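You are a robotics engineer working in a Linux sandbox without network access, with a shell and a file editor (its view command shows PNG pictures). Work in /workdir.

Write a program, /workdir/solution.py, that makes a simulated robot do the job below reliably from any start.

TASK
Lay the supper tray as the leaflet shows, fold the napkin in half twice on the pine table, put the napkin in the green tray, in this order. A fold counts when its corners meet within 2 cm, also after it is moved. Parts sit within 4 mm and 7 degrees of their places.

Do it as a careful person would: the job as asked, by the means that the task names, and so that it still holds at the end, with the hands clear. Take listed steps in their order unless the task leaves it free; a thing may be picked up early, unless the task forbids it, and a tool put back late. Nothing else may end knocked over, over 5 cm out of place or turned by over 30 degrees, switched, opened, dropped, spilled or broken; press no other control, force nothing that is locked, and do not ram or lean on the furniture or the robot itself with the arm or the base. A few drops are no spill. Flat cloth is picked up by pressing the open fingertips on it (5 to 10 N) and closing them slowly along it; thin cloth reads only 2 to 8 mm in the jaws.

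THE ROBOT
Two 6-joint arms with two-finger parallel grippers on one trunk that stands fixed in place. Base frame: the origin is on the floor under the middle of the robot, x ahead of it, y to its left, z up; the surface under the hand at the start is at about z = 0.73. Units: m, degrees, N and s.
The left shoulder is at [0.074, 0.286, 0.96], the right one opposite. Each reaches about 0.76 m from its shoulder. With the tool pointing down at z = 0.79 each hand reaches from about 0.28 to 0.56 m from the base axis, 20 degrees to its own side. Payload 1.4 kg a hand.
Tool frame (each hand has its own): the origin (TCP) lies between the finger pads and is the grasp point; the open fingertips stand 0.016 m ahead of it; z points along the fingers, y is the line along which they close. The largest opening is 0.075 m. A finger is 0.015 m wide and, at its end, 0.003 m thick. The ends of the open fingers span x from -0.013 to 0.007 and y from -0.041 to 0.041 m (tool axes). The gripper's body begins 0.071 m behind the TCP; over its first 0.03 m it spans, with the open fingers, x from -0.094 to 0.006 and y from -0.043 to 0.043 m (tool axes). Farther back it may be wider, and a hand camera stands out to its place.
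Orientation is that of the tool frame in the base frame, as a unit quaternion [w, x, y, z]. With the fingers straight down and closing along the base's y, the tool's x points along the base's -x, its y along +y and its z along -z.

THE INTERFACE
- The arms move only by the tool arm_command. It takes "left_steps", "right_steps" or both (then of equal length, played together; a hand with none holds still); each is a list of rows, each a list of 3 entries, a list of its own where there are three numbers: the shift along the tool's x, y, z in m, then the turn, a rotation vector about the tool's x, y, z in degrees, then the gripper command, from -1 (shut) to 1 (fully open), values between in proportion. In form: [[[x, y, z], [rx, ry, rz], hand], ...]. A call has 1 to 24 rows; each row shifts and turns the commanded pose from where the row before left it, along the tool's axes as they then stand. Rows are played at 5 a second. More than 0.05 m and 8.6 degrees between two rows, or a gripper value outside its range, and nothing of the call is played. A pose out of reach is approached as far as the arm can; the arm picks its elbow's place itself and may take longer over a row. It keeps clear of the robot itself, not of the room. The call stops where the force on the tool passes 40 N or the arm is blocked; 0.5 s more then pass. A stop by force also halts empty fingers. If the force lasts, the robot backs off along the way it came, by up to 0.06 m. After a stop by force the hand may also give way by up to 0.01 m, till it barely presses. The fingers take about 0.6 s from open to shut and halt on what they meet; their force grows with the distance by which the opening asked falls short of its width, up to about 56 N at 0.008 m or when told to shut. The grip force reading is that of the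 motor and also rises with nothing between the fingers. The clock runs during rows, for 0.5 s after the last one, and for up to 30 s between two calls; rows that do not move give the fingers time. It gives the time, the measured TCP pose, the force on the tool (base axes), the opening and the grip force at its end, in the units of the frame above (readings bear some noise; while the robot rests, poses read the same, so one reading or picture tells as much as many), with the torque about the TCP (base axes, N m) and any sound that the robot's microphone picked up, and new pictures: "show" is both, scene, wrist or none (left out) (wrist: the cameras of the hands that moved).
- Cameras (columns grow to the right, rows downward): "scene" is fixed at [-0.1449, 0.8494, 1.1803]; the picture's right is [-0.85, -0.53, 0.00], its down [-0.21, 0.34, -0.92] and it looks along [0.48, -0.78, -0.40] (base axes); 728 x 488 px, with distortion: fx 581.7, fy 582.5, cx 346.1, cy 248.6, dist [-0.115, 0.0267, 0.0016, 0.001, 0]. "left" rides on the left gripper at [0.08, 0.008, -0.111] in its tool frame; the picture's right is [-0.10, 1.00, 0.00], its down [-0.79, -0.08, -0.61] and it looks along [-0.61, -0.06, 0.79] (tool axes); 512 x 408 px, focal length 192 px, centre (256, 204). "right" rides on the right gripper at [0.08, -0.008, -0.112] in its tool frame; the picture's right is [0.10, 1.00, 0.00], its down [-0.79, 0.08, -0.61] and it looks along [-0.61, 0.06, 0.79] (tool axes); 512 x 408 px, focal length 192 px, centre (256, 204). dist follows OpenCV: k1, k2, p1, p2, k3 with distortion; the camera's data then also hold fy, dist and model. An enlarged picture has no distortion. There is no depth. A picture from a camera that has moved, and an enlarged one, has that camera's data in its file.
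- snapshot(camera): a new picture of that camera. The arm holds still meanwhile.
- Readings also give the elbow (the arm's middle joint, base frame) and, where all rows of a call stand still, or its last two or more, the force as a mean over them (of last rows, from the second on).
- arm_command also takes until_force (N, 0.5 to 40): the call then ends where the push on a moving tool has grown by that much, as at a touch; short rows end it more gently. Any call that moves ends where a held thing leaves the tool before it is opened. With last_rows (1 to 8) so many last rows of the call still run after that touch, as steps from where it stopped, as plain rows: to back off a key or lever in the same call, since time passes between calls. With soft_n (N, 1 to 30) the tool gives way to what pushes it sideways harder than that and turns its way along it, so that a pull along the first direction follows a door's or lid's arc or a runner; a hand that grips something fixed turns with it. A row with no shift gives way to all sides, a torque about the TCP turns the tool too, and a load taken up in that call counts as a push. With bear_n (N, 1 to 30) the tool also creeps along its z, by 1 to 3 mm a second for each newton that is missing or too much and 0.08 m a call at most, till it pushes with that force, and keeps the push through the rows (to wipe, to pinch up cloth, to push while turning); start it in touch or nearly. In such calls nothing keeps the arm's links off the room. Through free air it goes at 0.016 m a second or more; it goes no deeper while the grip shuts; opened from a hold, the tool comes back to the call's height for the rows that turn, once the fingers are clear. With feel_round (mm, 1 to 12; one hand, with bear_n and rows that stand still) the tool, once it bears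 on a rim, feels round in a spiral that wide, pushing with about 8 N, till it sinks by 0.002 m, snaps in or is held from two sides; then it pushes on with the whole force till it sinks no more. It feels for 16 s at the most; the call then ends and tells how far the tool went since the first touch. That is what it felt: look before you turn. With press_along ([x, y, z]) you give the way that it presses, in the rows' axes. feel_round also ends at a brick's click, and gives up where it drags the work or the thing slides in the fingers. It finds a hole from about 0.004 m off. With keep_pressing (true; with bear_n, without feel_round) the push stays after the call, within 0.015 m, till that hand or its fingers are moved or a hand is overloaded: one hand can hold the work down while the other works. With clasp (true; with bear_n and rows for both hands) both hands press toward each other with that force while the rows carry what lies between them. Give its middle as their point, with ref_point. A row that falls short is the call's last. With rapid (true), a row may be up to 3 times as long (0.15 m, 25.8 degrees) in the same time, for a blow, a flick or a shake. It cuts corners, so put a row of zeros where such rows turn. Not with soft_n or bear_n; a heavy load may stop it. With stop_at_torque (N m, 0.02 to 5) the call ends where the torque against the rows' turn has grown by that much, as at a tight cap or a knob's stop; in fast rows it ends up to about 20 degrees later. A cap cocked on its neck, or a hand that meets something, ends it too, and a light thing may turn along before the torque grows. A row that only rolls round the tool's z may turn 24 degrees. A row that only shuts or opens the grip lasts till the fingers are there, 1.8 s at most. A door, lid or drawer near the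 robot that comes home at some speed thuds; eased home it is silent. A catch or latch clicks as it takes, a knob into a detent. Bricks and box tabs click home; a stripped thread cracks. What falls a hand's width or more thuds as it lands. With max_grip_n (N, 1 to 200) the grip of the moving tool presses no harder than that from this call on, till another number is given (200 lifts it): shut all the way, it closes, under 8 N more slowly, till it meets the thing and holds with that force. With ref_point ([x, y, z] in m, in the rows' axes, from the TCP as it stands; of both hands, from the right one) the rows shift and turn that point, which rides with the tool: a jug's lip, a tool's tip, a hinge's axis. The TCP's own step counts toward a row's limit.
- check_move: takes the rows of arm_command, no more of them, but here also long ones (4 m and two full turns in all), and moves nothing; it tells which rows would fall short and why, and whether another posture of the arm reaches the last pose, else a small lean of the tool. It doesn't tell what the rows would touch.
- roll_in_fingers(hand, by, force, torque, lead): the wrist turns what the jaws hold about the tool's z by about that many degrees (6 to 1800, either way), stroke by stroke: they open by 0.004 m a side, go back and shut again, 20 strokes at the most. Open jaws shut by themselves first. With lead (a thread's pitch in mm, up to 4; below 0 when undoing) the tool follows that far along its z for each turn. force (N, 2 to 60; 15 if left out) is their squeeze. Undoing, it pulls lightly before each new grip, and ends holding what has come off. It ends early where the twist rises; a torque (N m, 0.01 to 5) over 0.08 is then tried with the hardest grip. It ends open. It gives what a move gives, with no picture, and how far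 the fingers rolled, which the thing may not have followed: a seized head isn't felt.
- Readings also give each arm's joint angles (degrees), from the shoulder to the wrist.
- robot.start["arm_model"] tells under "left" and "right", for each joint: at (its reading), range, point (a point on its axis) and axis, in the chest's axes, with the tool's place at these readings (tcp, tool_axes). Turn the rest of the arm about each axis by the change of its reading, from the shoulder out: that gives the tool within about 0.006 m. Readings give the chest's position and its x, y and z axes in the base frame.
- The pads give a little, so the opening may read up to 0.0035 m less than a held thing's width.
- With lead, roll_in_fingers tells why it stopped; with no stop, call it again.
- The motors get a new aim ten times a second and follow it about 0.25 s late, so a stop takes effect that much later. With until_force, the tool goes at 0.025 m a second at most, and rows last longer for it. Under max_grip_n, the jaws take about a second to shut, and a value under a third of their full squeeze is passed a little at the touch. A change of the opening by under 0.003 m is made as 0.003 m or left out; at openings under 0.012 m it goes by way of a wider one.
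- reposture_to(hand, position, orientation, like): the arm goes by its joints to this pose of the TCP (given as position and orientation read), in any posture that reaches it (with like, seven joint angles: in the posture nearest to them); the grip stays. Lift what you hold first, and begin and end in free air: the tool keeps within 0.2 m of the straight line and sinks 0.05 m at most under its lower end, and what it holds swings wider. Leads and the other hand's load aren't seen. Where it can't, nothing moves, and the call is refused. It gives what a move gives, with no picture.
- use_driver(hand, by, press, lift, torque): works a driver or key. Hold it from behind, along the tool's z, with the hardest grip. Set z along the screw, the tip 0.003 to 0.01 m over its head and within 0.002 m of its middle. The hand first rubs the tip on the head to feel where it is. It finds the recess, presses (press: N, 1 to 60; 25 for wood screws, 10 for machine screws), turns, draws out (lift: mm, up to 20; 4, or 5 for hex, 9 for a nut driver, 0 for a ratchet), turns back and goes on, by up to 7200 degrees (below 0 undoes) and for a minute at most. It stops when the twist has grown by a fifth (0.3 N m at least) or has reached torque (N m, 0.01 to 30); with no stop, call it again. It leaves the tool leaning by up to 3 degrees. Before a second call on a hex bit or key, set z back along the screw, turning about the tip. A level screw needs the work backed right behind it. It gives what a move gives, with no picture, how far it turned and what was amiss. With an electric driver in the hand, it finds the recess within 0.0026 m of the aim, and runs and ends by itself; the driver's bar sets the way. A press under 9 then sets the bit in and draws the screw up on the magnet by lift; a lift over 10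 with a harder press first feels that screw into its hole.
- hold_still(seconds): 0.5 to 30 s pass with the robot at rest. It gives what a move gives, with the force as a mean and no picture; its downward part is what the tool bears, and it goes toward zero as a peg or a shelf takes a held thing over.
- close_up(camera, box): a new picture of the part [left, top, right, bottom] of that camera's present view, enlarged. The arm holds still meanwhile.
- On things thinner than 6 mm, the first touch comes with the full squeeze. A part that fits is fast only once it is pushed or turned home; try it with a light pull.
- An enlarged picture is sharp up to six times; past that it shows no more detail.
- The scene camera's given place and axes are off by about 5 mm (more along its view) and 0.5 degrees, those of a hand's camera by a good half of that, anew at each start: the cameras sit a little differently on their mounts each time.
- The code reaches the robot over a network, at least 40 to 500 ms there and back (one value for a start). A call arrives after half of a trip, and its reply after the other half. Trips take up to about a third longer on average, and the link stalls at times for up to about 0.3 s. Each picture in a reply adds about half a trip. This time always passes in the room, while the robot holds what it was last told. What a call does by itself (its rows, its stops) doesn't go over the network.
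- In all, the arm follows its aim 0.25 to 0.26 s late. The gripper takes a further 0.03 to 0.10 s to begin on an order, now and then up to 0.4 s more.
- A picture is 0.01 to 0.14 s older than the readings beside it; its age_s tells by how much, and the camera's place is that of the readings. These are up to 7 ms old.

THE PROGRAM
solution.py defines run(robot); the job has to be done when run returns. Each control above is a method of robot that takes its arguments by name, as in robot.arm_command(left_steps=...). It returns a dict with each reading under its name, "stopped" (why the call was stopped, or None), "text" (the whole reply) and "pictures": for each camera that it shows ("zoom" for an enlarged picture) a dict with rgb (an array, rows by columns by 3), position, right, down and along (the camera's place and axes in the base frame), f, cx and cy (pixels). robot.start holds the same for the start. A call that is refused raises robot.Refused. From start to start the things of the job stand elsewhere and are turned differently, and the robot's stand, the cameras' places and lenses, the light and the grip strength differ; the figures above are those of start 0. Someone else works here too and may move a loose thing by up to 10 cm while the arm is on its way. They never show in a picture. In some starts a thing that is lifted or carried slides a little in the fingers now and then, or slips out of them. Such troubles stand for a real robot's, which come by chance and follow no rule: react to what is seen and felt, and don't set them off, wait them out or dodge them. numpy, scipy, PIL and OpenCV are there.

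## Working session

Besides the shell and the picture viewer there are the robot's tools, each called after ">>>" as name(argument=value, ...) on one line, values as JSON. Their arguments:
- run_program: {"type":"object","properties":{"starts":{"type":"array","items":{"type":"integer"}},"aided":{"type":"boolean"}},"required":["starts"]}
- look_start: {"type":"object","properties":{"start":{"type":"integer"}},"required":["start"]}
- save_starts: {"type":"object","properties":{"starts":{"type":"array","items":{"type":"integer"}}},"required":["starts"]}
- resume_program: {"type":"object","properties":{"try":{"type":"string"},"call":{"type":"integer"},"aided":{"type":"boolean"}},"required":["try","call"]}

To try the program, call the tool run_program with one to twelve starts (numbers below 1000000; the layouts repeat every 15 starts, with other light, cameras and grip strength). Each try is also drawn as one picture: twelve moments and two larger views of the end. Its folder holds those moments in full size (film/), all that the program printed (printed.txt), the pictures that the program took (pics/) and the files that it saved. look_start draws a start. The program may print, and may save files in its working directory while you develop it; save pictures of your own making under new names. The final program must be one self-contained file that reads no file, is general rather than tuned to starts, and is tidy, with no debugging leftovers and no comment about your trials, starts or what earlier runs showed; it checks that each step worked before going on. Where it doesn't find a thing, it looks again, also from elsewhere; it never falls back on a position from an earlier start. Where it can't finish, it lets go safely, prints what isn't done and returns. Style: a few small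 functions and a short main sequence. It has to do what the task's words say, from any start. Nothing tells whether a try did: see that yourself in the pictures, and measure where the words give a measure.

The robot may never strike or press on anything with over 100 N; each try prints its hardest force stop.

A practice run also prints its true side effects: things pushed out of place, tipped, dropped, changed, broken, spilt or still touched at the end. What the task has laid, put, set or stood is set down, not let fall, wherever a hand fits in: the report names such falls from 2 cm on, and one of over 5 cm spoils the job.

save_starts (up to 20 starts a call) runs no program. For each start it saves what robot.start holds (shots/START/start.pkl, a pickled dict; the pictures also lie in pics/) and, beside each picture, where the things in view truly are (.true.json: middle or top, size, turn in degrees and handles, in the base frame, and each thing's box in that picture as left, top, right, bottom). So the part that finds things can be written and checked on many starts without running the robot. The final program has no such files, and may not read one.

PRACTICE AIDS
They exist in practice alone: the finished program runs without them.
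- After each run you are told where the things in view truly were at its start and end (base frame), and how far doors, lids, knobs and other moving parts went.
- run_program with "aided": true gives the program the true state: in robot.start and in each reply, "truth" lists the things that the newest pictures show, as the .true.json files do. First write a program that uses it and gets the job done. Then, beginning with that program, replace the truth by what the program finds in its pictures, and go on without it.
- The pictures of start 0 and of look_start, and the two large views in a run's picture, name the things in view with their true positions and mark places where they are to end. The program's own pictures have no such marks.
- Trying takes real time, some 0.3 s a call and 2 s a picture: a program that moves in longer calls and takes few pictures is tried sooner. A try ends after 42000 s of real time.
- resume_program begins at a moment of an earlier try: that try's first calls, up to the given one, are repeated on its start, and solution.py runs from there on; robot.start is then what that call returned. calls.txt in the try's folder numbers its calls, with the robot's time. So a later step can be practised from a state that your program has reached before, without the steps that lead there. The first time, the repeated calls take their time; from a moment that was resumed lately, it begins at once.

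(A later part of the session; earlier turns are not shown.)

```bash
cd /workdir; cat src/h_touch.py src/i_napkin.py src/j_folding.py src/k_main.py
```

```text
# ---------------------------------------------------------------- touching the cloth

STIFFNESS = np.array([80, 80, 80, 11, 10, 10])    # of the joints, in N m for each radian


def tip(arm):
    return apply(arm.tool(), (0, 0, TIP))


def bearing(arm, target, force, torque=0.0):
    """The command under which the fingertips, held up at this pose, press straight down with that force."""
    joints = arm.joints_for(target)[0]
    jacobian = arm.chain.forward(joints + arm.estimate.get(arm.hand)[:6])[1]
    torques = jacobian.T @ np.r_[-force * UP, torque + np.cross(TIP * target[:3, 2], -force * UP)]
    return arm.chain.forward(joints + torques / STIFFNESS)[0]


def stroke(plans, **options):
    """Lead each arm through its rows of (pose, opening, downward force)."""
    if min(arm.room(target) for arm, plan in plans.items() for target, _, _ in plan) < 0:
        raise Failed("a pose is out of reach")
    for arm, plan in plans.items():
        arm.load = max(arm.load, *(force for _, _, force in plan))
    reply = play({arm: [(bearing(arm, target, force), opening) for target, opening, force in plan]
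                  for arm, plan in plans.items()}, **options)
    if reply["stopped"]:
        raise Failed(f"a stroke was stopped: {reply['stopped']}")
    for arm, plan in plans.items():
        arm.load = plan[-1][2]
    return reply


def feel_height(arm, height):
    """Take in that the fingertips rest this high above the table."""
    def residuals(mean):
        return (apply(arm.tool(mean=mean), (0, 0, TIP))[2:] - TABLE - height) / 0.0006
    arm.estimate.update(residuals, [arm.hand, arm.slack], 12)


def ease_of(arm, target, opening):
    """1 where the joints and the hand's body have room to spare at this pose, 0 or less where they have none."""
    hand = hand_points(opening)
    body = apply(target, hand[hand[:, 2] < -0.03])
    gap = min(clearance(arm.estimate, body), box_gaps(arm.estimate, body, BOXES).min(), body[:, 2].min() - TABLE)
    return min(arm.room(target) / 22, gap / 0.01, 1)


def easiest(arm, choices, opening):
    """Of these choices of fingertip points and tool axes, the first that is reached with ease, or else the best."""
    merits = []
    for points, axes in choices:
        merits.append(min(ease_of(arm, tips_at(point, axes), opening) for point in points))
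        if merits[-1] == 1:
            break
    TRACE("reaching", arm.hand, int(np.argmax(merits)), round(max(merits), 2))  # DEV
    if max(merits) < 0.1:
        raise Failed("the napkin is out of reach")
    return choices[np.argmax(merits)]


def reaching(arm, points, choices, opening):
    """Which of these tool axes suit all the points."""
    return easiest(arm, [(points, axes) for axes in choices], opening)[1]


def hover(targets, opening):
    """Bring the hands above these poses; what each sees from there."""
    roomy = all(arm.room(shifted(target, 0.07 * UP)) > 0 for arm, target in targets.items())
    reply = move({arm: [shifted(target, height * UP) for height in [0.07] * roomy + [HOVER]]
                  for arm, target in targets.items()}, opening=opening, show="wrist")
    return {arm: look(arm, reply) for arm in targets}


def press(targets, force):
    """Set the fingertips down at these poses and let them bear on the table."""
    move({arm: [shifted(target, 0.022 * UP)] for arm, target in targets.items()}, step=0.02, max_grip_n=200)
    stages = list(zip((0.012, 0.005, 0, 0, 0, 0), np.array([0, 0, 0, 1, 2, 3]) * force / 3))
    stroke({arm: [(shifted(target, height * UP), arm.asked, load) for height, load in stages]
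            for arm, target in targets.items()})
    TRACE("drift", "press", targets)  # DEV


def ease_off(targets, *heights):
    """Take the load off the fingertips, which press at these poses, and raise them."""
    TRACE("drift", "ease", targets)  # DEV
    stroke({arm: [(target, arm.asked, arm.load / 2)]
            + [(shifted(target, height * UP), arm.asked, 0) for height in (0, *heights)]
            for arm, target in targets.items()})


def shut(arms, height, **options):
    """Shut the jaws on the gathered cloth, with the fingertips clear of the table so that they draw no more in."""
    if max(abs(tip(arm)[2] - TABLE - height) for arm in arms) > 0.0015:
        steer({arm: shifted(arm.tool(), (TABLE + height - tip(arm)[2]) * UP) for arm in arms})
    reply = grip(arms, 0.0, 4, **options)
    TRACE("HELD", [round(a.opening * 1e3, 1) for a in arms], [float(round((tip(a)[2] - TABLE) * 1e3, 1)) for a in arms])  # DEV
    return reply


def check_held(arms):
    if min(arm.opening for arm in arms) < 0.0004:
        raise Failed("the napkin is not in the fingers")


# ---------------------------------------------------------------- spreading the napkin

# The napkin's corners in its own frame: far left, near left, near right, far right.
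SQUARE = np.pad(rectangle(1, 1), ((0, 0), (0, 1)))


def cloth_points(masks, frame):
    """The points that the napkin covers, in a frame that lies on it or near it."""
    blue = ndimage.binary_opening(masks["cloth"])
    patches = ndimage.label(ndimage.binary_dilation(blue, iterations=5))[0]
    nearness = np.exp(-np.sum((GRID[blue] - frame[:2, 3]) ** 2, axis=1) / 0.25 ** 2) * (masks["blue"][blue] + 0.25)
    if nearness.sum() < 100:
        raise Failed("the napkin is not in sight")
    weights = np.bincount(patches[blue], nearness)
    blue &= (weights > 0.3 * weights.max())[patches]
    striped = ndimage.binary_dilation(blue, np.ones((1, 9))) & (masks["cloth"] | masks["white"])
    return (GRID[striped] - frame[:2, 3]) @ frame[:2, :2]


def expect_napkin(arms, near):
    arms[0].estimate.reset("napkin", near, [0.1] * 3)


def find_napkin(arms):
    """The napkin's corners, and which of them lie clear of other things."""
    estimate, masks, corners = arms[0].estimate, overview(arms), []
    near = flat_pose(*estimate.get("napkin")[:2])
    near = near @ flat_pose(0, 0, 0, (cv2.minAreaRect(np.float32(cloth_points(masks, near)))[2] + 45) % 90 - 45)
    points = np.pad(cloth_points(masks, near), ((0, 0), (0, 1)))
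    for way in SQUARE:
        around = points[np.linalg.norm(points - points[np.argmax(points @ way)], axis=1) < 0.025]
        corners.append(way * ((way * around).max(axis=0) + 0.0015))    # blur rounds the corner off
    corners = apply(near, corners)
    clear = box_gaps(estimate, corners + 0.01 * UP, ["green tray", "stand"]) > 0.003
    TRACE("corners", corners, clear)  # DEV
    return corners, clear


def frame_of(corners, model, weights=(1, 1, 1, 1)):
    """The level frame in which the model's corners come nearest to these."""
    middles = [np.average(points, axis=0, weights=weights) for points in (corners, model)]
    seen, own = ((points - middle) @ (1, 1j, 0) for points, middle in zip((corners, model), middles))
    return flat_pose(*middles[0], np.angle(np.sum(weights * seen * own.conj()), deg=True)) @ pose(-middles[1])


def free_place(estimate, half, gaps, wish, strain):
    """The frame near the wish where a rectangle keeps these gaps with least strain; how much it beats the wish."""
    def cost(middles, yaw):
        total = 0.002 * np.sum((middles - wish[:2, 3]) ** 2, axis=1) + strain(middles, yaw)
        for name in gaps.keys() & estimate.slots.keys():
            other = estimate.where(name)
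            axes = np.c_[flat_pose(0, 0, 0, yaw)[:2, :2], other[:2, :2]]
            apart = np.abs((middles - other[:2, 3]) @ axes) - np.abs(axes.T @ axes) @ np.r_[half, BOXES[name].half]
            total += np.maximum(gaps[name] - apart.max(axis=1), 0) ** 2 + 9 * np.minimum(apart.max(axis=1), 0) ** 2
        return np.sqrt(total.min()), *middles[total.argmin()], yaw

    nearby = GRID[np.abs(GRID - wish[:2, 3]).max(axis=2) < 0.15]
    least, x, y, yaw = min(cost(nearby, yaw) for yaw in range(-20, 26))
    return flat_pose(x, y, TABLE, yaw), cost(wish[None, :2, 3], yaw_of(wish[:3, 0]))[0] - least


def pull(ways):
    """Press each hand's fingertips on the cloth and draw it along one of that hand's ways, from begin to end."""
    starts, shifts, force = {}, {}, 5
    for arm, own in ways.items():
        choices = [([begin, end, begin + HOVER * UP, end + HOVER * UP],
                    pointing(yaw_of(end - arm.chain.points[0]) + arm.side * aside, tilt))
                   for begin, end in own for aside in (0, 30) for tilt in (15, 5, 25, 35, 45)]
        (begin, end, *_), axes = easiest(arm, choices, 0.014)
        # The soft joints trail by some millimetres.
        starts[arm], shifts[arm] = tips_at(begin + CLOTH * UP, axes), end - begin + 0.007 * unit(end - begin)
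    shares = np.linspace(0, 1, 3 + int(max(map(np.linalg.norm, shifts.values())) / 0.008))[1:]
    hover(starts, 0.014)
    press(starts, force)
    # Going ahead before going aside clears the tray's corner.
    stroke({arm: [(shifted(starts[arm], shift * share ** np.array([0.8, 1.5, 1])), arm.asked, force)
                  for share in shares] for arm, shift in shifts.items()})
    ease_off({arm: shifted(starts[arm], shift) for arm, shift in shifts.items()}, 0.008, 0.025, HOVER)


def stretch(arms, corners, place, pair):
    """Draw a left and a right corner of the napkin to where they belong when it lies flat in this place."""
    ways = {}
    for arm, i in zip(arms, pair):
        shift = apply(place, SQUARE[i] * NAPKIN / 2) - corners[i]
        spots = [corners[i] - place[:3, :3] @ (SQUARE[i] * (inset, 0.028, 0)) for inset in (0.028, 0.05, 0.075, 0.11)]
        ways[arm] = [(spot, spot + share * shift) for share in (1, 0.6) for spot in spots]
    pull(ways)


def slide(arms, frame, place):
    """Draw the flat napkin from one place to the other."""
    ahead = (place - frame)[0, 3] > -0.005
    pull({arm: [(apply(frame, (x, y, 0)), apply(place, (x, y, 0)))
                for x in ((0.06, 0.09, 0.03, 0) if ahead else (-0.04, 0)) for y in sides]
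          for arm, sides in zip(arms, ((0.09, 0.06), (-0.13,)))})


def free_corner(arm, corner):
    """Free a corner that is caught in the green tray's wall: pinch it, and lever the fingers against the rim."""
    foot, force = pose(corner, arm.estimate.where("green tray")[:3, :3]), 10
    pinch = {arm: foot @ tips_at(np.array([0.012, -0.04, CLOTH]), pointing(0, 10))}
    hover(pinch, 0.05)
    press(pinch, force)
    rub(pinch, 0.022)
    grip([arm], 0.0)
    TRACE("tips", arm)  # DEV
    for torque in (0.5, 0.7, 0.7, 0.7, 0.8, 1, 1.3, 1.6):
        lean = -np.degrees(np.arcsin(arm.tool()[:3, 2] @ foot[:3, 1]))
        TRACE("NOTE lever", torque, round(lean, 1), arm.opening, np.round(apply(np.linalg.inv(foot), tip(arm)) * 1e3))  # DEV
        target = foot @ tips_at(np.array([0.012, -0.025, CLOTH]), leaned(pointing(0, 10), -LEFT, lean + 3))
        levering = bearing(arm, target, force, -torque * foot[:3, 0])
        if lean > 30 or play({arm: [(levering, 0.0)] * 2}, rapid=True)["stopped"]:
            break
        TRACE("caught")  # DEV
    arm.aim, arm.load = arm.reading, 0.0
    move({arm: [shifted(arm.tool(), 0.005 * UP)]})
    grip([arm], 0.016)
    move({arm: [shifted(pinch[arm], (0, -0.01, HOVER))]})
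    TRACE("tips", arm)  # DEV
    TRACE("caught")  # DEV


def spread_napkin(arms, rucked=False):
    """Draw the napkin flat and clear of the other things; its frame."""
    def strain(middles, yaw):
        return (0.0009 * yaw) ** 2 + 0.2 * np.maximum(middles[:, 0] - 0.56, 0) ** 2

    estimate, model, corners = arms[0].estimate, SQUARE * NAPKIN / 2, np.zeros((4, 3))
    gaps = {"green tray": 0.018, "tray": 0.002, "stand": 0.014, "leaflet": 0.012}
    for pulls in range(8):
        before, (corners, clear) = corners, find_napkin(arms)
        frame = frame_of(corners, model, clear + 0.05)
        place, gain = free_place(estimate, model[0, :2], gaps, frame, strain)
        unmoved = np.linalg.norm(corners - before, axis=1) < 0.006
        caught = unmoved & (box_gaps(estimate, corners, ["green tray"]) < 0.003)
        slack, *pair = max((clear[i] * clear[j] * (np.linalg.norm(model[i] - model[j])
                                                   - np.linalg.norm(corners[i] - corners[j])), i, j)
                           for i, j in itertools.product((0, 1), (2, 3)))
        TRACE("NOTE spread", np.round(difference(frame, place)[[0, 1, 5]] * [1e3, 1e3, 57.3]), "gain", round(gain * 1e3), "slack", round(slack * 1e3), pair, "caught" * int(caught.any()))  # DEV
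        if caught.any():
            free_corner(arms[0], corners[caught][0])
        elif slack > 0.013 + 0.002 * pulls or (rucked and not pulls):
            stretch(arms, corners, place, pair)
        elif gain > 0.01 + 0.001 * pulls:
            slide(arms, frame, place)
        else:
            return frame
    raise Failed("the napkin does not come to lie flat and free")


# ---------------------------------------------------------------- folding the napkin

def extent(values):
    if len(values) < 10:
        raise Failed("the napkin's edge is not in sight")
    return np.quantile(values, (0.002, 0.998))


def ends_of(view, frame, height=0.0):
    """Where the napkin begins and ends along this frame's y axis."""
    x, y = cloth_points(from_above(view, TABLE + height), frame).T
    TRACE("NOTE ends", np.round(extent(y[np.abs(x) < 0.02]) * 1e3))  # DEV
    return extent(y[np.abs(x) < 0.02])


def side_of(view, frame):
    """Of the napkin's side at this frame's origin: where it begins and ends along x, and where it lies along y."""
    x, y = cloth_points(from_above(view), frame).T
    outward = y * view.arm.side
    near, far = extent(x[(outward < -0.02) & (outward > -0.06)])
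    TRACE("side", view.arm.hand, round(near * 1e3), round(far * 1e3))  # DEV
    return near, far, view.arm.side * extent(outward[np.abs(x) < 0.03])[1]


def pinch_fold_line(arms, frame):
    """Pinch up a ridge across the napkin's middle, one hand at each side; the hands' axes."""
    wide, narrow, force, inset, ridge = 0.053, 0.022, 9, 0.016, 0.02
    sides = {arm: frame @ pose((0, arm.side * NAPKIN / 2, 0)) for arm in arms}
    spots = {arm: apply(side, (0, -arm.side * inset, CLOTH)) for arm, side in sides.items()}
    axes = {arm: reaching(arm, [spot, spot + HOVER * UP],
                          [frame[:3, :3] @ pointing(-arm.side * yaw, tilt)
                           for yaw in (90, 82, 74) for tilt in range(5, 36, 5)], wide) for arm, spot in spots.items()}
    targets = {}
    for arm, view in hover({arm: tips_at(spots[arm], axes[arm]) for arm in arms}, wide).items():
        near, far, edge = side_of(view, sides[arm])
        if abs(far - near - NAPKIN) > 0.016 or abs(edge) > 0.025:
            spread_napkin(arms, True)
            raise Failed("the napkin does not lie flat under the hands")
        sides[arm] = sides[arm] @ pose(((near + far) / 2 + 0.0015, edge, 0))
        targets[arm] = tips_at(apply(sides[arm], (0, -arm.side * inset, CLOTH)), axes[arm])
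    press(targets, force)
    for arm in arms:
        feel_height(arm, CLOTH)
    rub(targets, narrow)
    TRACE("napkin", "gathered")  # DEV
    ease_off(targets, 0.004, 0.008)
    reply = shut(arms, 0.006, show="wrist")
    TRACE("napkin", "pinched")  # DEV
    beyond = [side_of(look(arm, reply), pose(tip(arm) + arm.side * inset * frame[:3, 1], frame[:3, :3]))[1]
              for arm in arms]
    if np.abs(NAPKIN / 2 - ridge - np.array(beyond)).max() > 0.015:
        grip(arms, narrow)
        press(targets, force)
        rub(targets, 0.064)
        ease_off(targets, 0.01, 0.03, HOVER)
        spread_napkin(arms, True)
        raise Failed("the ridge is not in the napkin's middle")
    check_held(arms)
    return {arm: frame[:3, :3].T @ axes[arm] for arm in arms}


def rub(targets, opening):
    """Slowly close or open the fingers while they press at these poses."""
    stroke({arm: [(target, width, arm.load) for width in np.linspace(arm.asked, opening, 7)[1:]]
            for arm, target in targets.items()})


def place_for_strip(arm):
    """Where the napkin is to lie after its first fold: beyond the tray, both its ends in easy reach of this arm."""
    def strain(middles, yaw):
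        spots = middles[:, None] + apply(flat_pose(0, 0, 0, yaw), [(0, 0.15, 0), (0.1, -0.145, 0)])[:, :2]
        too_far = np.maximum(np.linalg.norm(spots - arm.chain.points[0, :2], axis=2) - (0.55, 0.635), 0)
        return (0.0004 * yaw) ** 2 + 0.008 * (middles[:, 1] - wish[1, 3]) ** 2 + np.sum(too_far ** 2, axis=1)

    gaps = {"green tray": 0.05, "tray": 0.022, "stand": 0.025, "leaflet": 0.005}
    wish = flat_pose(arm.estimate.get("tray")[0] + 0.22, -0.125)
    return free_place(arm.estimate, (0.1, NAPKIN / 2), gaps, wish, strain)[0]


def fold_across(arms):
    """The first fold: lift the napkin by its middle line and lay it down with both halves trailing."""
    estimate, frame, place = arms[0].estimate, spread_napkin(arms), place_for_strip(arms[1])
    TRACE("NOTE strip", np.round(place[:2, 3] - [estimate.get("tray")[0], 0], 3), round(yaw_of(place[:3, 0])))  # DEV
    axes = pinch_fold_line(arms, frame)
    half = np.linalg.norm(tip(arms[0]) - tip(arms[1])) / 2 + 0.001
    hem = apply(place, np.linspace((0.1, -half, 0.005), (0.1, half, 0.005), 9))
    run = np.clip(min(box_gaps(estimate, hem + 0.05 * UP, ["leaflet"]).min() - 0.045,
                      0.66 - np.linalg.norm((hem[0] - arms[1].chain.points[0])[:2])), 0, 0.04)
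    TRACE("NOTE strip", "run", round(run * 1e3))  # DEV

    def station(arm, base, x, height, lean):
        point = apply(base, (x, arm.side * half, height))
        leans = sorted(range(0, 61, 5), key=lambda other: abs(other - lean))
        return tips_at(point, reaching(arm, [point], [base[:3, :3] @ leaned(axes[arm], AHEAD, a) for a in leans], 0))

    move({arm: [shifted(arm.tool(), 0.04 * UP), station(arm, frame, 0, 0.175, 10),
                station(arm, place, 0.1 + run, 0.17, 40)] for arm in arms}, step=0.02)
    check_held(arms)
    way = [(0.09 + run, 0.15, 40), (0.0, 0.10, 40), (-0.062, 0.03, 25), (-0.09, 0.012, 25)]
    move({arm: [station(arm, place, *stop) for stop in way] for arm in arms}, step=0.02)
    check_held(arms)
    move({arm: [shifted(arm.tool(), (-0.002, 0, 0.004))] for arm in arms}, opening=0.016)
    move({arm: [shifted(arm.tool(), by) for by in ((-0.006, 0, 0.025), (0, 0, 0.075))] for arm in arms}, step=0.015)
    expect_napkin(arms, place[:3, 3])


def scoop_end(arm, end):
    """Gather both layers at this frame's origin: one finger holds them down, the other sweeps in from the table."""
    wide, narrow, force, depth = 0.052, 0.022, 6, 0.044
    axes = reaching(arm, [apply(end, (0, -0.02, height)) for height in (0, HOVER)],
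                    [end[:3, :3] @ pointing(yaw, tilt) for yaw in (0, 8) for tilt in (20, 25, 30, 35)], wide)

    def sweep(opening):
        rolled = leaned(axes, -end[:3, 1], np.degrees(1.6 * CLOTH / opening))
        return finger_at(apply(end, (0, -depth, 2 * CLOTH)), rolled, -end[:3, 1], opening)

    end = end @ pose(ends_of(hover({arm: sweep(wide)}, wide)[arm], end)[1] * LEFT)
    press({arm: sweep(wide)}, force)
    feel_height(arm, CLOTH)
    TRACE("tips", arm)  # DEV
    stroke({arm: [(sweep(opening), opening, force) for opening in np.linspace(wide, narrow, 8)[1:]]})
    ease_off({arm: advanced(arm.tool(), 0.3 * difference(arm.tool(), sweep(narrow)))}, 0.004, 0.008)
    TRACE("tips", arm)  # DEV
    masks = from_above(look(arm, shut([arm], 0.0065, show="wrist")))
    swept = np.abs(GRID - apply(end, (0.013, -0.014, 0))[:2]).max(axis=2) < 0.007
    TRACE("tips", arm)  # DEV
    TRACE("NOTE swept", masks["cloth"][swept].sum(), masks["wood"][swept].sum())  # DEV
    TRACE("napkin", "scooped")  # DEV
    left_behind = arm.opening < 0.0022 and masks["cloth"][swept].sum() > masks["wood"][swept].sum()
    if left_behind or not 0.0014 < arm.opening < 0.004:
        raise Failed("the fingers do not hold the two layers neatly")
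    return axes


def find_folded(arms, shares, within):
    """The frame of the napkin, which should be folded to these shares of its depth and width."""
    corners, model = find_napkin(arms)[0], SQUARE * (*shares, 0) * NAPKIN / 2
    frame = frame_of(corners, model)
    if np.linalg.norm(corners - apply(frame, model), axis=1).max() > within:
        raise Failed("the napkin's corners do not meet")
    return frame


def fold_along(arms):
    """The second fold: roll the strip's left end over to its right end, low above the cloth, and stroke it out."""
    left, right = arms
    strip = find_folded(arms, (0.48, 1), 0.02)
    TRACE("napkin", "FOLD1")  # DEV
    move({left: [lookout(0.3, 0.2, 1.02, -10, 15)]})
    axes = scoop_end(right, strip @ pose((0, NAPKIN / 2, 0)))
    end = strip @ pose((0.007, -NAPKIN / 2, 0))
    last = reaching(right, [apply(end, (0, y, 0.01)) for y in (-0.02, 0.04)],
                    [end[:3, :3] @ pointing(0, tilt) for tilt in (20, 25, 30, 15)], 0.016)

    def station(y, height):
        point, share = apply(end, (0, y, height)), np.interp(y, (0.12, 0.25), (1, 0))
        return tips_at(point, reaching(right, [point], [turn(share * turn_of(last @ axes.T)) @ axes], 0))

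    way = [(0.277, 0.032), (0.242, 0.045), (0.12, 0.045), (0.08, 0.045)]
    for stops in (way, way[-1:], way[-1:]):
        reply = move({right: [station(*stop) for stop in stops]}, step=0.012, show="wrist")
        check_held([right])
        slid = ends_of(look(right, reply), end)[0]
        end = end @ pose(slid * LEFT)
        if slid > -0.012:
            break
    move({right: [station(0.0455, 0.045), station(0.0335, 0.018)]}, step=0.012)
    TRACE("napkin", "down")  # DEV
    move({right: [station(0.0315, 0.013)]}, step=0.006, opening=0.016)
    move({right: [station(-0.0225, 0.011), station(-0.0225, 0.05), station(0.02, 0.10)]}, step=0.012)
    TRACE("scene", apply(end, (0, 0.08, 0)), 0.14)  # DEV
    expect_napkin(arms, apply(end, (0, NAPKIN / 4, 0)))


def crease(arm, edge):
    """Press the fold at this frame's origin flat, so that it can't roll when it is gripped."""
    def target(x):
        point = apply(edge, (x, -0.02, 4 * CLOTH))
        choices = [edge[:3, :3] @ pointing(0, tilt) for tilt in (10, 15, 20, 25, 30, 35, 5)]
        return {arm: tips_at(point, reaching(arm, [point, point + HOVER * UP], choices, 0.014))}

    edge = edge @ pose(ends_of(hover(target(0), 0.014)[arm], edge, 0.008)[1] * LEFT)
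    for x in V["tamps"]:
        move({arm: [shifted(target(x)[arm], 0.04 * UP)]})
        press(target(x), 8)
        TRACE("tips", arm)  # DEV
        ease_off(target(x), 0.01, 0.025, 0.04)
    TRACE("tips", arm)  # DEV


def take_by_fold(arm, edge):
    """Slide one finger under the fold at this frame's origin and shut the other on it; the hand's tilt."""
    wide, depth, outward = 0.04, 0.019, edge[:3, 1]
    axes = reaching(arm, [apply(edge, (0, y, z)) for y, z in ((-0.03, 0.02), (0, 0.02), (0, 0.02 + HOVER))],
                    [edge[:3, :3] @ leaned(pointing(0, tilt), -LEFT, lean)
                     for lean in (58, 52, 45) for tilt in range(5, 41, 5)], wide)

    def below(y, opening=wide):
        return finger_at(apply(edge, (0, y, 0.002)), axes, outward, opening)

    fold = ends_of(hover({arm: below(0.012)}, wide)[arm], edge, 0.008)[1]
    if abs(fold) > 0.025:
        raise Failed("the fold is not where it was seen")
    press({arm: below(fold + 0.01)}, 2.5)
    edge = shifted(edge, (arm.tool() - below(0))[2, 3] * UP)
    stroke({arm: [(below(fold + y), wide, 0.3) for y in np.linspace(0.01, -depth - 0.003, 6)]})
    TRACE("drift", "under", {arm: below(fold - depth)})  # DEV
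    TRACE("tips", arm)  # DEV
    stroke({arm: [(shifted(below(fold - depth, opening), 0.35 * (wide - opening) * UP), opening, 0)
                  for opening in np.linspace(wide, 0, 7)[1:]]})
    TRACE("drift", "shut", {arm: below(fold - depth, 0)})  # DEV
    TRACE("tips", arm)  # DEV
    TRACE("HELD", round(arm.opening * 1e3, 1))  # DEV
    TRACE("napkin", "held")  # DEV
    check_held([arm])
    return np.degrees(np.arcsin(edge[:3, 0] @ axes[:, 2]))


def draw_into_tray(arm, tilt):
    """Draw the napkin over the green tray's rim, its open end trailing, and lay it down inside."""
    green = arm.estimate.where("green tray")

    def station(y, height, lean):
        for ahead, back, raised in itertools.product((0, 0.01, 0.025), range(0, 41, 8), (0, 12, 24)):
            axes = green[:3, :3] @ leaned(pointing(0, tilt - back), -LEFT, lean - raised)
            target = tips_at(apply(green, (ahead, y, height)), axes)
            if ease_of(arm, target, 0.016) > 0.6 and allowed(arm, [shifted(target, -0.005 * AHEAD)], arm.asked):
                TRACE("station", ahead, back, raised)  # DEV
                return target
        raise Failed("the green tray is out of reach")

    move({arm: [shifted(arm.tool(), (0, 0.02, 0.03))]}, step=0.012)
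    for stop in [(-0.17, 0.075, 42), (-0.07, 0.065, 42), (0, 0.055, 42), (0.066, 0.04, 30), (0.07, 0.025, 25)]:
        move({arm: [station(*stop)]}, step=0.016)
        check_held([arm])
    TRACE("scene", tip(arm) - (0, 0.06, 0.02), 0.17)  # DEV
    TRACE("napkin", "carried")  # DEV
    grip([arm], 0.016, 2)
    for stop in [(0.1, 0.07, 25), (0.08, 0.13, 12)]:
        move({arm: [station(*stop)]}, step=0.02)


def put_away(arms):
    """Crease the napkin's last fold, take it there and put it in the green tray."""
    left, right = arms
    edge = find_folded(arms, (0.48, 0.51), 0.027) @ pose(NAPKIN / 4 * LEFT)
    TRACE("napkin", "FOLD2")  # DEV
    crease(right, edge)
    TRACE("napkin", "creased")  # DEV
    move({right: [shifted(right.tool(), (-0.035, 0, 0.065)), lookout(0.33, -0.33, 0.95, 20, 5)]})
    TRACE("scene", edge[:3, 3], 0.12)  # DEV
    draw_into_tray(left, take_by_fold(left, edge))
    inside = np.abs(cloth_points(overview(arms), left.estimate.where("green tray"))).max(axis=1) < GREEN_HALF + 0.01
    TRACE("NOTE inside", round(inside.mean(), 3), len(inside))  # DEV
    TRACE("scene", left.estimate.get("green tray")[:3], 0.14)  # DEV
    TRACE("napkin", "TRAY")  # DEV
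    if inside.mean() < 0.95:
        raise Failed("the napkin is not inside the green tray")


# ---------------------------------------------------------------- the job

def leave_cloth(arms):
    """Open the fingers and raise the hands that are near the table."""
    low = [arm for arm in arms if tip(arm)[2] < CLEAR]
    for arm in low:
        arm.aim, arm.load = arm.reading, 0.0
    if low:
        play({arm: [(shifted(arm.aim, height * UP), max(arm.asked, 0.02)) for height in (0.003, 0.006, 0.02, 0.04, 0.06)]
              for arm in low})


def attempt(step, arms):
    """Do a step with the napkin, and try again if it fails."""
    for tries_left in (3, 2, 1, 0):
        try:
            return step(arms)
        except Failed as trouble:
            leave_cloth(arms)
            if not tries_left:
                raise
            print(f"Trying again: {trouble}")


def lay_tray(arms):
    left, right = arms
    move({left: [lookout(0.33, 0.4, 0.93, 0)]})
    search(right, list(VESSELS))
    for name in VESSELS:
        lay(right, name, seen=True)
    travel(right, shifted(right.tool(), HOVER * UP), WIDE)
    expect_napkin(arms, sum(left.estimate.get(name)[:3] for name in TRAYS) / 2 + 0.12 * AHEAD)
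    attempt(spread_napkin, arms)    # it may cover a chopstick
    move({left: [shifted(left.tool(), 0.05 * LEFT), lookout(0.33, 0.4, 0.93, 0)]})
    for name in STICKS:
        lay(right, name)
    square_sticks(right)
    for name in misplaced(right):
        lay(right, name)
    TRACE("final", right)  # DEV


def run(robot):
    estimate = Estimate()
    arms = [Arm(robot, hand, estimate) for hand in HANDS]
    TRACE("arms", arms)  # DEV
    undone = ["laying the tray", "the first fold", "the second fold", "putting the napkin in the green tray"]
    try:
        survey(arms)
        lay_tray(arms)
        for step in (fold_across, fold_along, put_away):
            undone.pop(0)
            attempt(step, arms)
    except (Failed, robot.Refused) as trouble:
        print(f"Not done: {', '.join(undone)} ({trouble})")
        for arm in arms:
            with contextlib.suppress(robot.Refused):
                let_go(arm)
```

```bash
cd /workdir; cat src/a_base.py src/d_moving.py; cat dev/t74.py; cat dev/t71.py
```

```text
"""Lay the supper tray, fold the napkin twice and put it in the green tray.

The arms' readings are several degrees off, so each picture of a known thing
also refines a model of each arm's errors. All poses are 4 x 4 matrices in the
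base frame, and are true poses unless they are called readings.
"""
import contextlib
import functools
import itertools
from collections import namedtuple

import cv2
import numpy as np
from scipy import ndimage, signal
from scipy.spatial.transform import Rotation

TABLE = 0.73
HANDS = ("left", "right")
WIDE = 0.075    # largest opening of the jaws
TIP = 0.016     # how far the fingertips stand ahead of the TCP
STRETCHED = np.radians(25)    # with less bend in its elbow an arm no longer follows well
AHEAD, LEFT, UP = np.eye(3)


class Failed(Exception):
    """A step of the job could not be done."""


# ---------------------------------------------------------------- geometry

def unit(v):
    return v / np.maximum(np.linalg.norm(v, axis=-1, keepdims=True), 1e-12)


def turn(rotvec):
    return cv2.Rodrigues(np.array(rotvec, float))[0]


def turn_of(rotation):
    return Rotation.from_matrix(rotation).as_rotvec()


def pose(position=(0, 0, 0), rotation=np.eye(3)):
    result = np.eye(4)
    result[:3, :3], result[:3, 3] = rotation, position
    return result


def flat_pose(x, y, z=TABLE, yaw=0.0):
    return pose((x, y, z), turn(UP * np.radians(yaw)))


def yaw_of(direction):
    return np.degrees(np.arctan2(direction[1], direction[0]))


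def level(frame):
    return flat_pose(*frame[:3, 3], yaw_of(frame[:3, 0]))


def lean_of(frame):
    return np.degrees(np.arccos(np.clip(frame[2, 2], -1, 1)))


def apply(frame, points):
    return np.asarray(points) @ frame[:3, :3].T + frame[:3, 3]


def shifted(frame, by):
    return pose(frame[:3, 3] + by, frame[:3, :3])


def difference(a, b):
    """The shift and the turn, in base axes, that lead from pose a to pose b."""
    return np.r_[b[:3, 3] - a[:3, 3], turn_of(b[:3, :3] @ a[:3, :3].T)]


def advanced(frame, by):
    return pose(frame[:3, 3] + by[:3], turn(by[3:]) @ frame[:3, :3])


def pointing(yaw, tilt=0.0, roll=0.0):
    """Tool axes with the fingers leaning from straight down: by tilt toward yaw, by roll to the left of it."""
    return Rotation.from_euler("ZXY", [yaw, roll, 180 - tilt], degrees=True).as_matrix()


def tips_at(point, rotation):
    return pose(point - TIP * rotation[:, 2], rotation)


def finger_at(point, rotation, side, opening):
    """The tool's pose when the tip of the finger on that side is at the point."""
    return tips_at(point - rotation[:, 1] * np.sign(rotation[:, 1] @ side) * opening / 2, rotation)


def leaned(rotation, toward, degrees):
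    return turn(np.cross(toward, UP) * np.radians(degrees)) @ rotation


def circle(radius, count=48):
    angles = np.linspace(0, 2 * np.pi, count, endpoint=False)
    return radius * np.c_[np.cos(angles), np.sin(angles), np.zeros(count)]


class Chain:
    """Kinematics of one arm; joint angles are in radians."""

    def __init__(self, model, chest):
        self.used = [j for j, axis in enumerate(model["axis"]) if any(axis)]
        self.axes = unit(np.array(model["axis"])[self.used])
        self.points = np.array(model["point"])[self.used] + chest
        self.home = np.radians(model["at"])[self.used]
        self.limits = np.radians(model["range"])[self.used]
        self.tool = pose(model["tcp"] + chest, turn(turn_of(np.transpose(model["tool_axes"]))))

    def forward(self, joints):
        """The tool's pose and its Jacobian."""
        frame, axes, points = np.eye(4), [], []
        for axis, point, angle in zip(self.axes, self.points, joints - self.home):
            axes.append(frame[:3, :3] @ axis)
            points.append(apply(frame, point))
            rotation = turn(axis * angle)
            frame = frame @ pose(point - rotation @ point, rotation)
        frame = frame @ self.tool
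        return frame, np.c_[np.cross(axes, frame[:3, 3] - points), axes].T

    def inverse(self, target, joints):
        """Joint angles that come nearest to the target, and the distance left over."""
        for _ in range(25):
            frame, jacobian = self.forward(joints)
            error = difference(frame, target)
            if np.abs(error).max() < 2e-5:
                break
            step = jacobian.T @ np.linalg.solve(jacobian @ jacobian.T + 1e-5 * np.eye(6), error)
            joints = joints + step * min(1.0, 0.5 / np.abs(step).max())
            joints[2] = max(joints[2], STRETCHED - 0.15)
        return joints, np.linalg.norm(error)


class Estimate:
    """A Kalman filter over named groups of unknowns."""

    def __init__(self):
        self.mean, self.cov, self.slots = np.zeros(0), np.zeros((0, 0)), {}

    def reset(self, name, mean, sigma):
        if name not in self.slots:
            self.slots[name] = len(self.mean) + np.arange(len(sigma))
            self.mean = np.pad(self.mean, (0, len(sigma)))
            self.cov = np.pad(self.cov, (0, len(sigma)))
        self.fade(name, 0.0, sigma)
        self.mean[self.slots[name]] = mean

    def fade(self, name, kept, sigma):
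        """Keep only a share of a group, and add new uncertainty to it."""
        slot = self.slots[name]
        self.mean[slot] *= kept
        self.cov[slot] *= kept
        self.cov[:, slot] *= kept
        self.cov[slot, slot] += np.square(sigma)

    def get(self, name, mean=None):
        return (self.mean if mean is None else mean)[self.slots[name]]

    def put(self, name, frame, sigma):
        self.reset(name, np.r_[frame[:3, 3], turn_of(frame[:3, :3])], sigma)

    def where(self, name, mean=None):
        values = self.get(name, mean)
        return pose(values[:3], turn(values[3:]))

    def solve(self, residuals, names, mean, outlier):
        """A robust Gauss-Newton step from mean; the result is not yet taken over."""
        errors = residuals(mean)
        jacobian = np.zeros((len(errors), len(mean)))
        for i in np.concatenate([self.slots[name] for name in names]):
            nudged = mean.copy()
            nudged[i] += 1e-6
            jacobian[:, i] = (residuals(nudged) - errors) / 1e-6
        prior, step = np.linalg.inv(self.cov), np.zeros(len(mean))
        for scale in outlier * np.array([4, 2, 1, 1, 1]):
            weighted = jacobian.T / (1 + ((errors + jacobian @ step) / scale) ** 2) ** 2
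            cov = np.linalg.inv(prior + weighted @ jacobian)
            step = cov @ (prior @ (self.mean - mean) - weighted @ errors)
        return mean + step, (cov + cov.T) / 2

    def update(self, residuals, names, outlier):
        self.mean, self.cov = self.solve(residuals, names, self.mean, outlier)


# ---------------------------------------------------------------- moving

PLAY = np.radians(0.45)    # how far a joint at rest may lag behind its command


def row(begin, end, opening):
    step = np.linalg.inv(begin) @ end
    return [step[:3, 3].tolist(), np.degrees(turn_of(step[:3, :3])).tolist(),
            float(np.clip(2 * opening / WIDE - 1, -1, 1))]


def allowed(arm, path, opening):
    """Whether the arm can pass through these poses, with a little to spare toward the robot's body."""
    if min(map(arm.room, path)) < 1:
        return False
    readings = [arm.aim] + [arm.reading_for(shifted(target, (-0.005, 0, 0))) for target in path]
    steps = [row(a, b, opening) for a, b in zip(readings, readings[1:])]
    return "fall short" not in arm.robot.check_move(**{arm.hand + "_steps": steps})["text"]


def play(rows, show="none", **options):
    """Send each arm's rows of (reading, opening); the reply to the last call."""
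    count = max(map(len, rows.values()))
    for first in range(0, count, 24):
        steps = {}
        for arm, own in rows.items():
            for reading, arm.asked in own[first:first + 24]:
                reading = arm.drawn_in(reading)
                steps.setdefault(arm.hand + "_steps", []).append(row(arm.aim, reading, arm.asked))
                arm.aim = reading
        reply = arm.robot.arm_command(**steps, show=show if first + 24 >= count else "none", **options)
        reply["stopped"] = reply["stopped"] or next((key for key in reply if "out of reach" in key), None)
        for arm in rows:
            arm.read(reply)
            jacobian = arm.chain.forward(arm.joints)[1]
            lag = np.clip(np.linalg.pinv(jacobian) @ difference(arm.reading, arm.aim), -PLAY, PLAY)
            if reply["stopped"]:
                arm.aim, arm.load = arm.reading, 0.0
            elif not arm.load:
                arm.aim = advanced(arm.reading, jacobian @ lag)
        if reply["stopped"]:
            break
    return reply


def move(paths, step=0.03, opening=None, **options):
    """Lead each arm through its poses, the arms in step with each other; the opening is for the last leg."""
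    rows, stations = {arm: [(arm.aim, None)] for arm in paths}, list(zip(*paths.values()))
    for targets in stations:
        if min(arm.room(target) for arm, target in zip(paths, targets)) < 0:
            raise Failed("a pose is out of reach")
        legs = {arm: (rows[arm][-1][0], difference(rows[arm][-1][0], arm.reading_for(target)))
                for arm, target in zip(paths, targets)}
        count = 1 + int(max(max(np.linalg.norm(way[:3]) / step, np.linalg.norm(way[3:]) / 0.14)
                            for _, way in legs.values()))
        for arm, (begin, way) in legs.items():
            jaws = opening if opening is not None and targets is stations[-1] else arm.asked
            rows[arm] += [(advanced(begin, way * (i + 1) / count), jaws) for i in range(count)]
    settling = 3 if "show" in options else 0    # a picture is older than its readings
    reply = play({arm: own[1:] + settling * own[-1:] for arm, own in rows.items()}, **options)
    if reply["stopped"] and "until_force" not in options:
        raise Failed(f"a move was stopped: {reply['stopped']}")
    return reply


def grip(arms, opening, count=1, **options):
    return play({arm: [(arm.aim, value) for value in np.linspace(arm.asked, opening, count + 1)[1:]]
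                 for arm in arms}, **options)


def holding(arm):
    return arm.asked < 0.001 < arm.opening


def steer(targets):
    """A short move, reckoned from where the hands have got to, which makes up for the joints' friction."""
    errors = {arm: difference(arm.tool(), target) for arm, target in targets.items()}
    count = 1 + int(max(np.linalg.norm(error * [1, 1, 1, 0.1, 0.1, 0.1]) for error in errors.values()) / 0.007)
    reply = play({arm: [(advanced(arm.aim, error * (i + 1) / count), arm.asked) for i in range(count)]
                  for arm, error in errors.items()})
    TRACE("steer", *[np.round(difference(t, a.tool())[:3] * 1e3, 1) for a, t in targets.items()])  # DEV
    if reply["stopped"]:
        raise Failed(f"a move was stopped: {reply['stopped']}")


def glance(arm, around=None):
    """A new picture from this hand: all of its view, or enlarged to just hold the points."""
    if around is None:
        return View(arm, arm.robot.snapshot(camera=arm.hand)["pictures"][arm.hand])
    lens = arm.robot.start["pictures"][arm.hand]
    size = np.array(lens["rgb"].shape[1::-1])
    local = apply(np.linalg.inv(arm.tool() @ arm.camera_in_tool()), around)
    pixels = lens["f"] * local[:, :2] / np.maximum(local[:, 2:], 1e-3) + [lens["cx"], lens["cy"]]
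    low = np.clip(pixels.min(axis=0), 0, size - 64)
    box = np.r_[low, np.clip(pixels.max(axis=0), low + 64, size)]
    return View(arm, arm.robot.close_up(camera=arm.hand, box=[int(v) for v in box])["pictures"]["zoom"])


# dry run of put_away from logged states with a fake robot that follows commands
exec(open("off.py").read())
VERB[0]=False; V={"tamps":(.04,-.04,0)}
import re
class Fake:
    class Refused(Exception): pass
    def __init__(s,arms,start): s.arms=arms; s.start=start; s.n=0
    def check_move(s,**k): return {'text':'ok'}
    def arm_command(s,**k):
        r={'stopped':None,'pictures':{}}
        for a in s.arms:
            for row_ in k.get(a.hand+'_steps',[]):
                m=3 if k.get('rapid') else 1
                assert np.linalg.norm(row_[0])<.05*m and np.linalg.norm(row_[1])<8.6*m,row_
            q=Rotation.from_matrix(a.aim[:3,:3]).as_quat()
            r.update({a.hand+'_position':a.aim[:3,3],a.hand+'_orientation':np.r_[q[3],q[:3]],a.hand+'_opening':max(a.asked,.002),a.hand+'_force':[0,0,0]})
        return r
def TRACE(k,*a):
    if k.startswith(('NOTE','reach','station')): print('  ',k,*a)
look=lambda arm,reply=None:None
from_above=lambda *a:None
overview=lambda arms:None
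cloth_points=lambda m,f:np.c_[np.zeros(50),np.linspace(-.1,0,50)]

from_above=lambda *a:{'cloth':np.zeros(GRID.shape[:2],bool),'wood':np.zeros(GRID.shape[:2],bool)}
ends_of=lambda *a:(0,0)

def TRACE(k,*a):
    if k=='reaching' and (a[1] or a[2]<1): print('%s%d/%s'%(a[0][0],a[1],a[2]),end=' ')
    if k=='NOTE strip': print(*a,end=' ')
seen=set()
for d in sorted(glob.glob('/workdir/runs/03[45]_start*'),key=lambda d:(int(d[-3:])%15,-int(d[-3:]))):
    txt=open(d+'/out.txt').read(); key='napkin pinched'; L=int(d[-3:])%15
    if key not in txt or L in seen: continue
    seen.add(L)
    log=pickle.load(open(d+'/log.pkl','rb')); c=int(re.findall(r'^#(\d+)',txt[:txt.index(key)],re.M)[-1])
    arms=list(at_call(log,c).values()); f=Fake(arms,log[0][2])
    for a in arms: a.robot=f; a.aim=a.reading
    T=A(truth_at(log,c)['napkin']['own_corners']); print('\nL%d'%L,end=' ')
    F=flat_pose(*T.mean(0)[:2],TABLE,yaw_of(tip(arms[0])-tip(arms[1]))-90)
    spread_napkin=lambda a:F; pinch_fold_line=lambda a,fr:{m:F[:3,:3].T@m.tool()[:3,:3] for m in a}
    try:
        S=place_for_strip(arms[1])@pose((-.011,0,0)); fold_across(arms); print('|',end=' ')
        find_folded=lambda *a:S; fold_along(arms); print('|',end=' ')
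        find_folded=lambda *a:S@pose((0,-.073,0)); put_away(arms)
    except Failed as e: print('FAILED',e,end='')
# dry run of put_away from logged states with a fake robot that follows commands
exec(open("off.py").read())
VERB[0]=False; V={"tamps":(.04,-.04,0)}
import re
class Fake:
    class Refused(Exception): pass
    def __init__(s,arms,start): s.arms=arms; s.start=start; s.n=0
    def check_move(s,**k): return {'text':'ok'}
    def arm_command(s,**k):
        r={'stopped':None,'pictures':{}}
        for a in s.arms:
            for row_ in k.get(a.hand+'_steps',[]):
                m=3 if k.get('rapid') else 1
                assert np.linalg.norm(row_[0])<.05*m and np.linalg.norm(row_[1])<8.6*m,row_
            q=Rotation.from_matrix(a.aim[:3,:3]).as_quat()
            r.update({a.hand+'_position':a.aim[:3,3],a.hand+'_orientation':np.r_[q[3],q[:3]],a.hand+'_opening':max(a.asked,.002),a.hand+'_force':[0,0,0]})
        return r
def TRACE(k,*a):
    if k.startswith(('NOTE','reach','station')): print('  ',k,*a)
look=lambda arm,reply=None:None
from_above=lambda *a:None
overview=lambda arms:None
cloth_points=lambda m,f:np.c_[np.zeros(50),np.linspace(-.1,0,50)]

from_above=lambda *a:{'cloth':np.zeros(GRID.shape[:2],bool),'wood':np.zeros(GRID.shape[:2],bool)}
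ends_of=lambda *a:(0,0)
def TRACE(k,*a):
    if k=='reaching' and a[2]<1: print(a,end=' ')
for d in sorted(glob.glob('/workdir/runs/034_start*')+glob.glob('/workdir/runs/032_start*')):
    txt=open(d+'/out.txt').read(); key='napkin FOLD1'
    if key not in txt: continue
    log=pickle.load(open(d+'/log.pkl','rb')); c=int(re.findall(r'^#(\d+)',txt[:txt.index(key)],re.M)[-1])
    arms=list(at_call(log,c).values()); f=Fake(arms,log[0][2])
    for a in arms: a.robot=f; a.aim=a.reading
    T=A(truth_at(log,c)['napkin']['own_corners']); print('\n',d[-3:],end=' ')
    yaw=yaw_of(T[1]-T[0])-90; S=flat_pose(*T[0,:2],TABLE,yaw)
    try:
        find_folded=lambda *a:S@pose((-.08,.161,0)); fold_along(arms); print('|',end=' ')
        find_folded=lambda *a:S@pose((-.08,.088,0)); put_away(arms)
    except Failed as e: print('FAILED',e)
```

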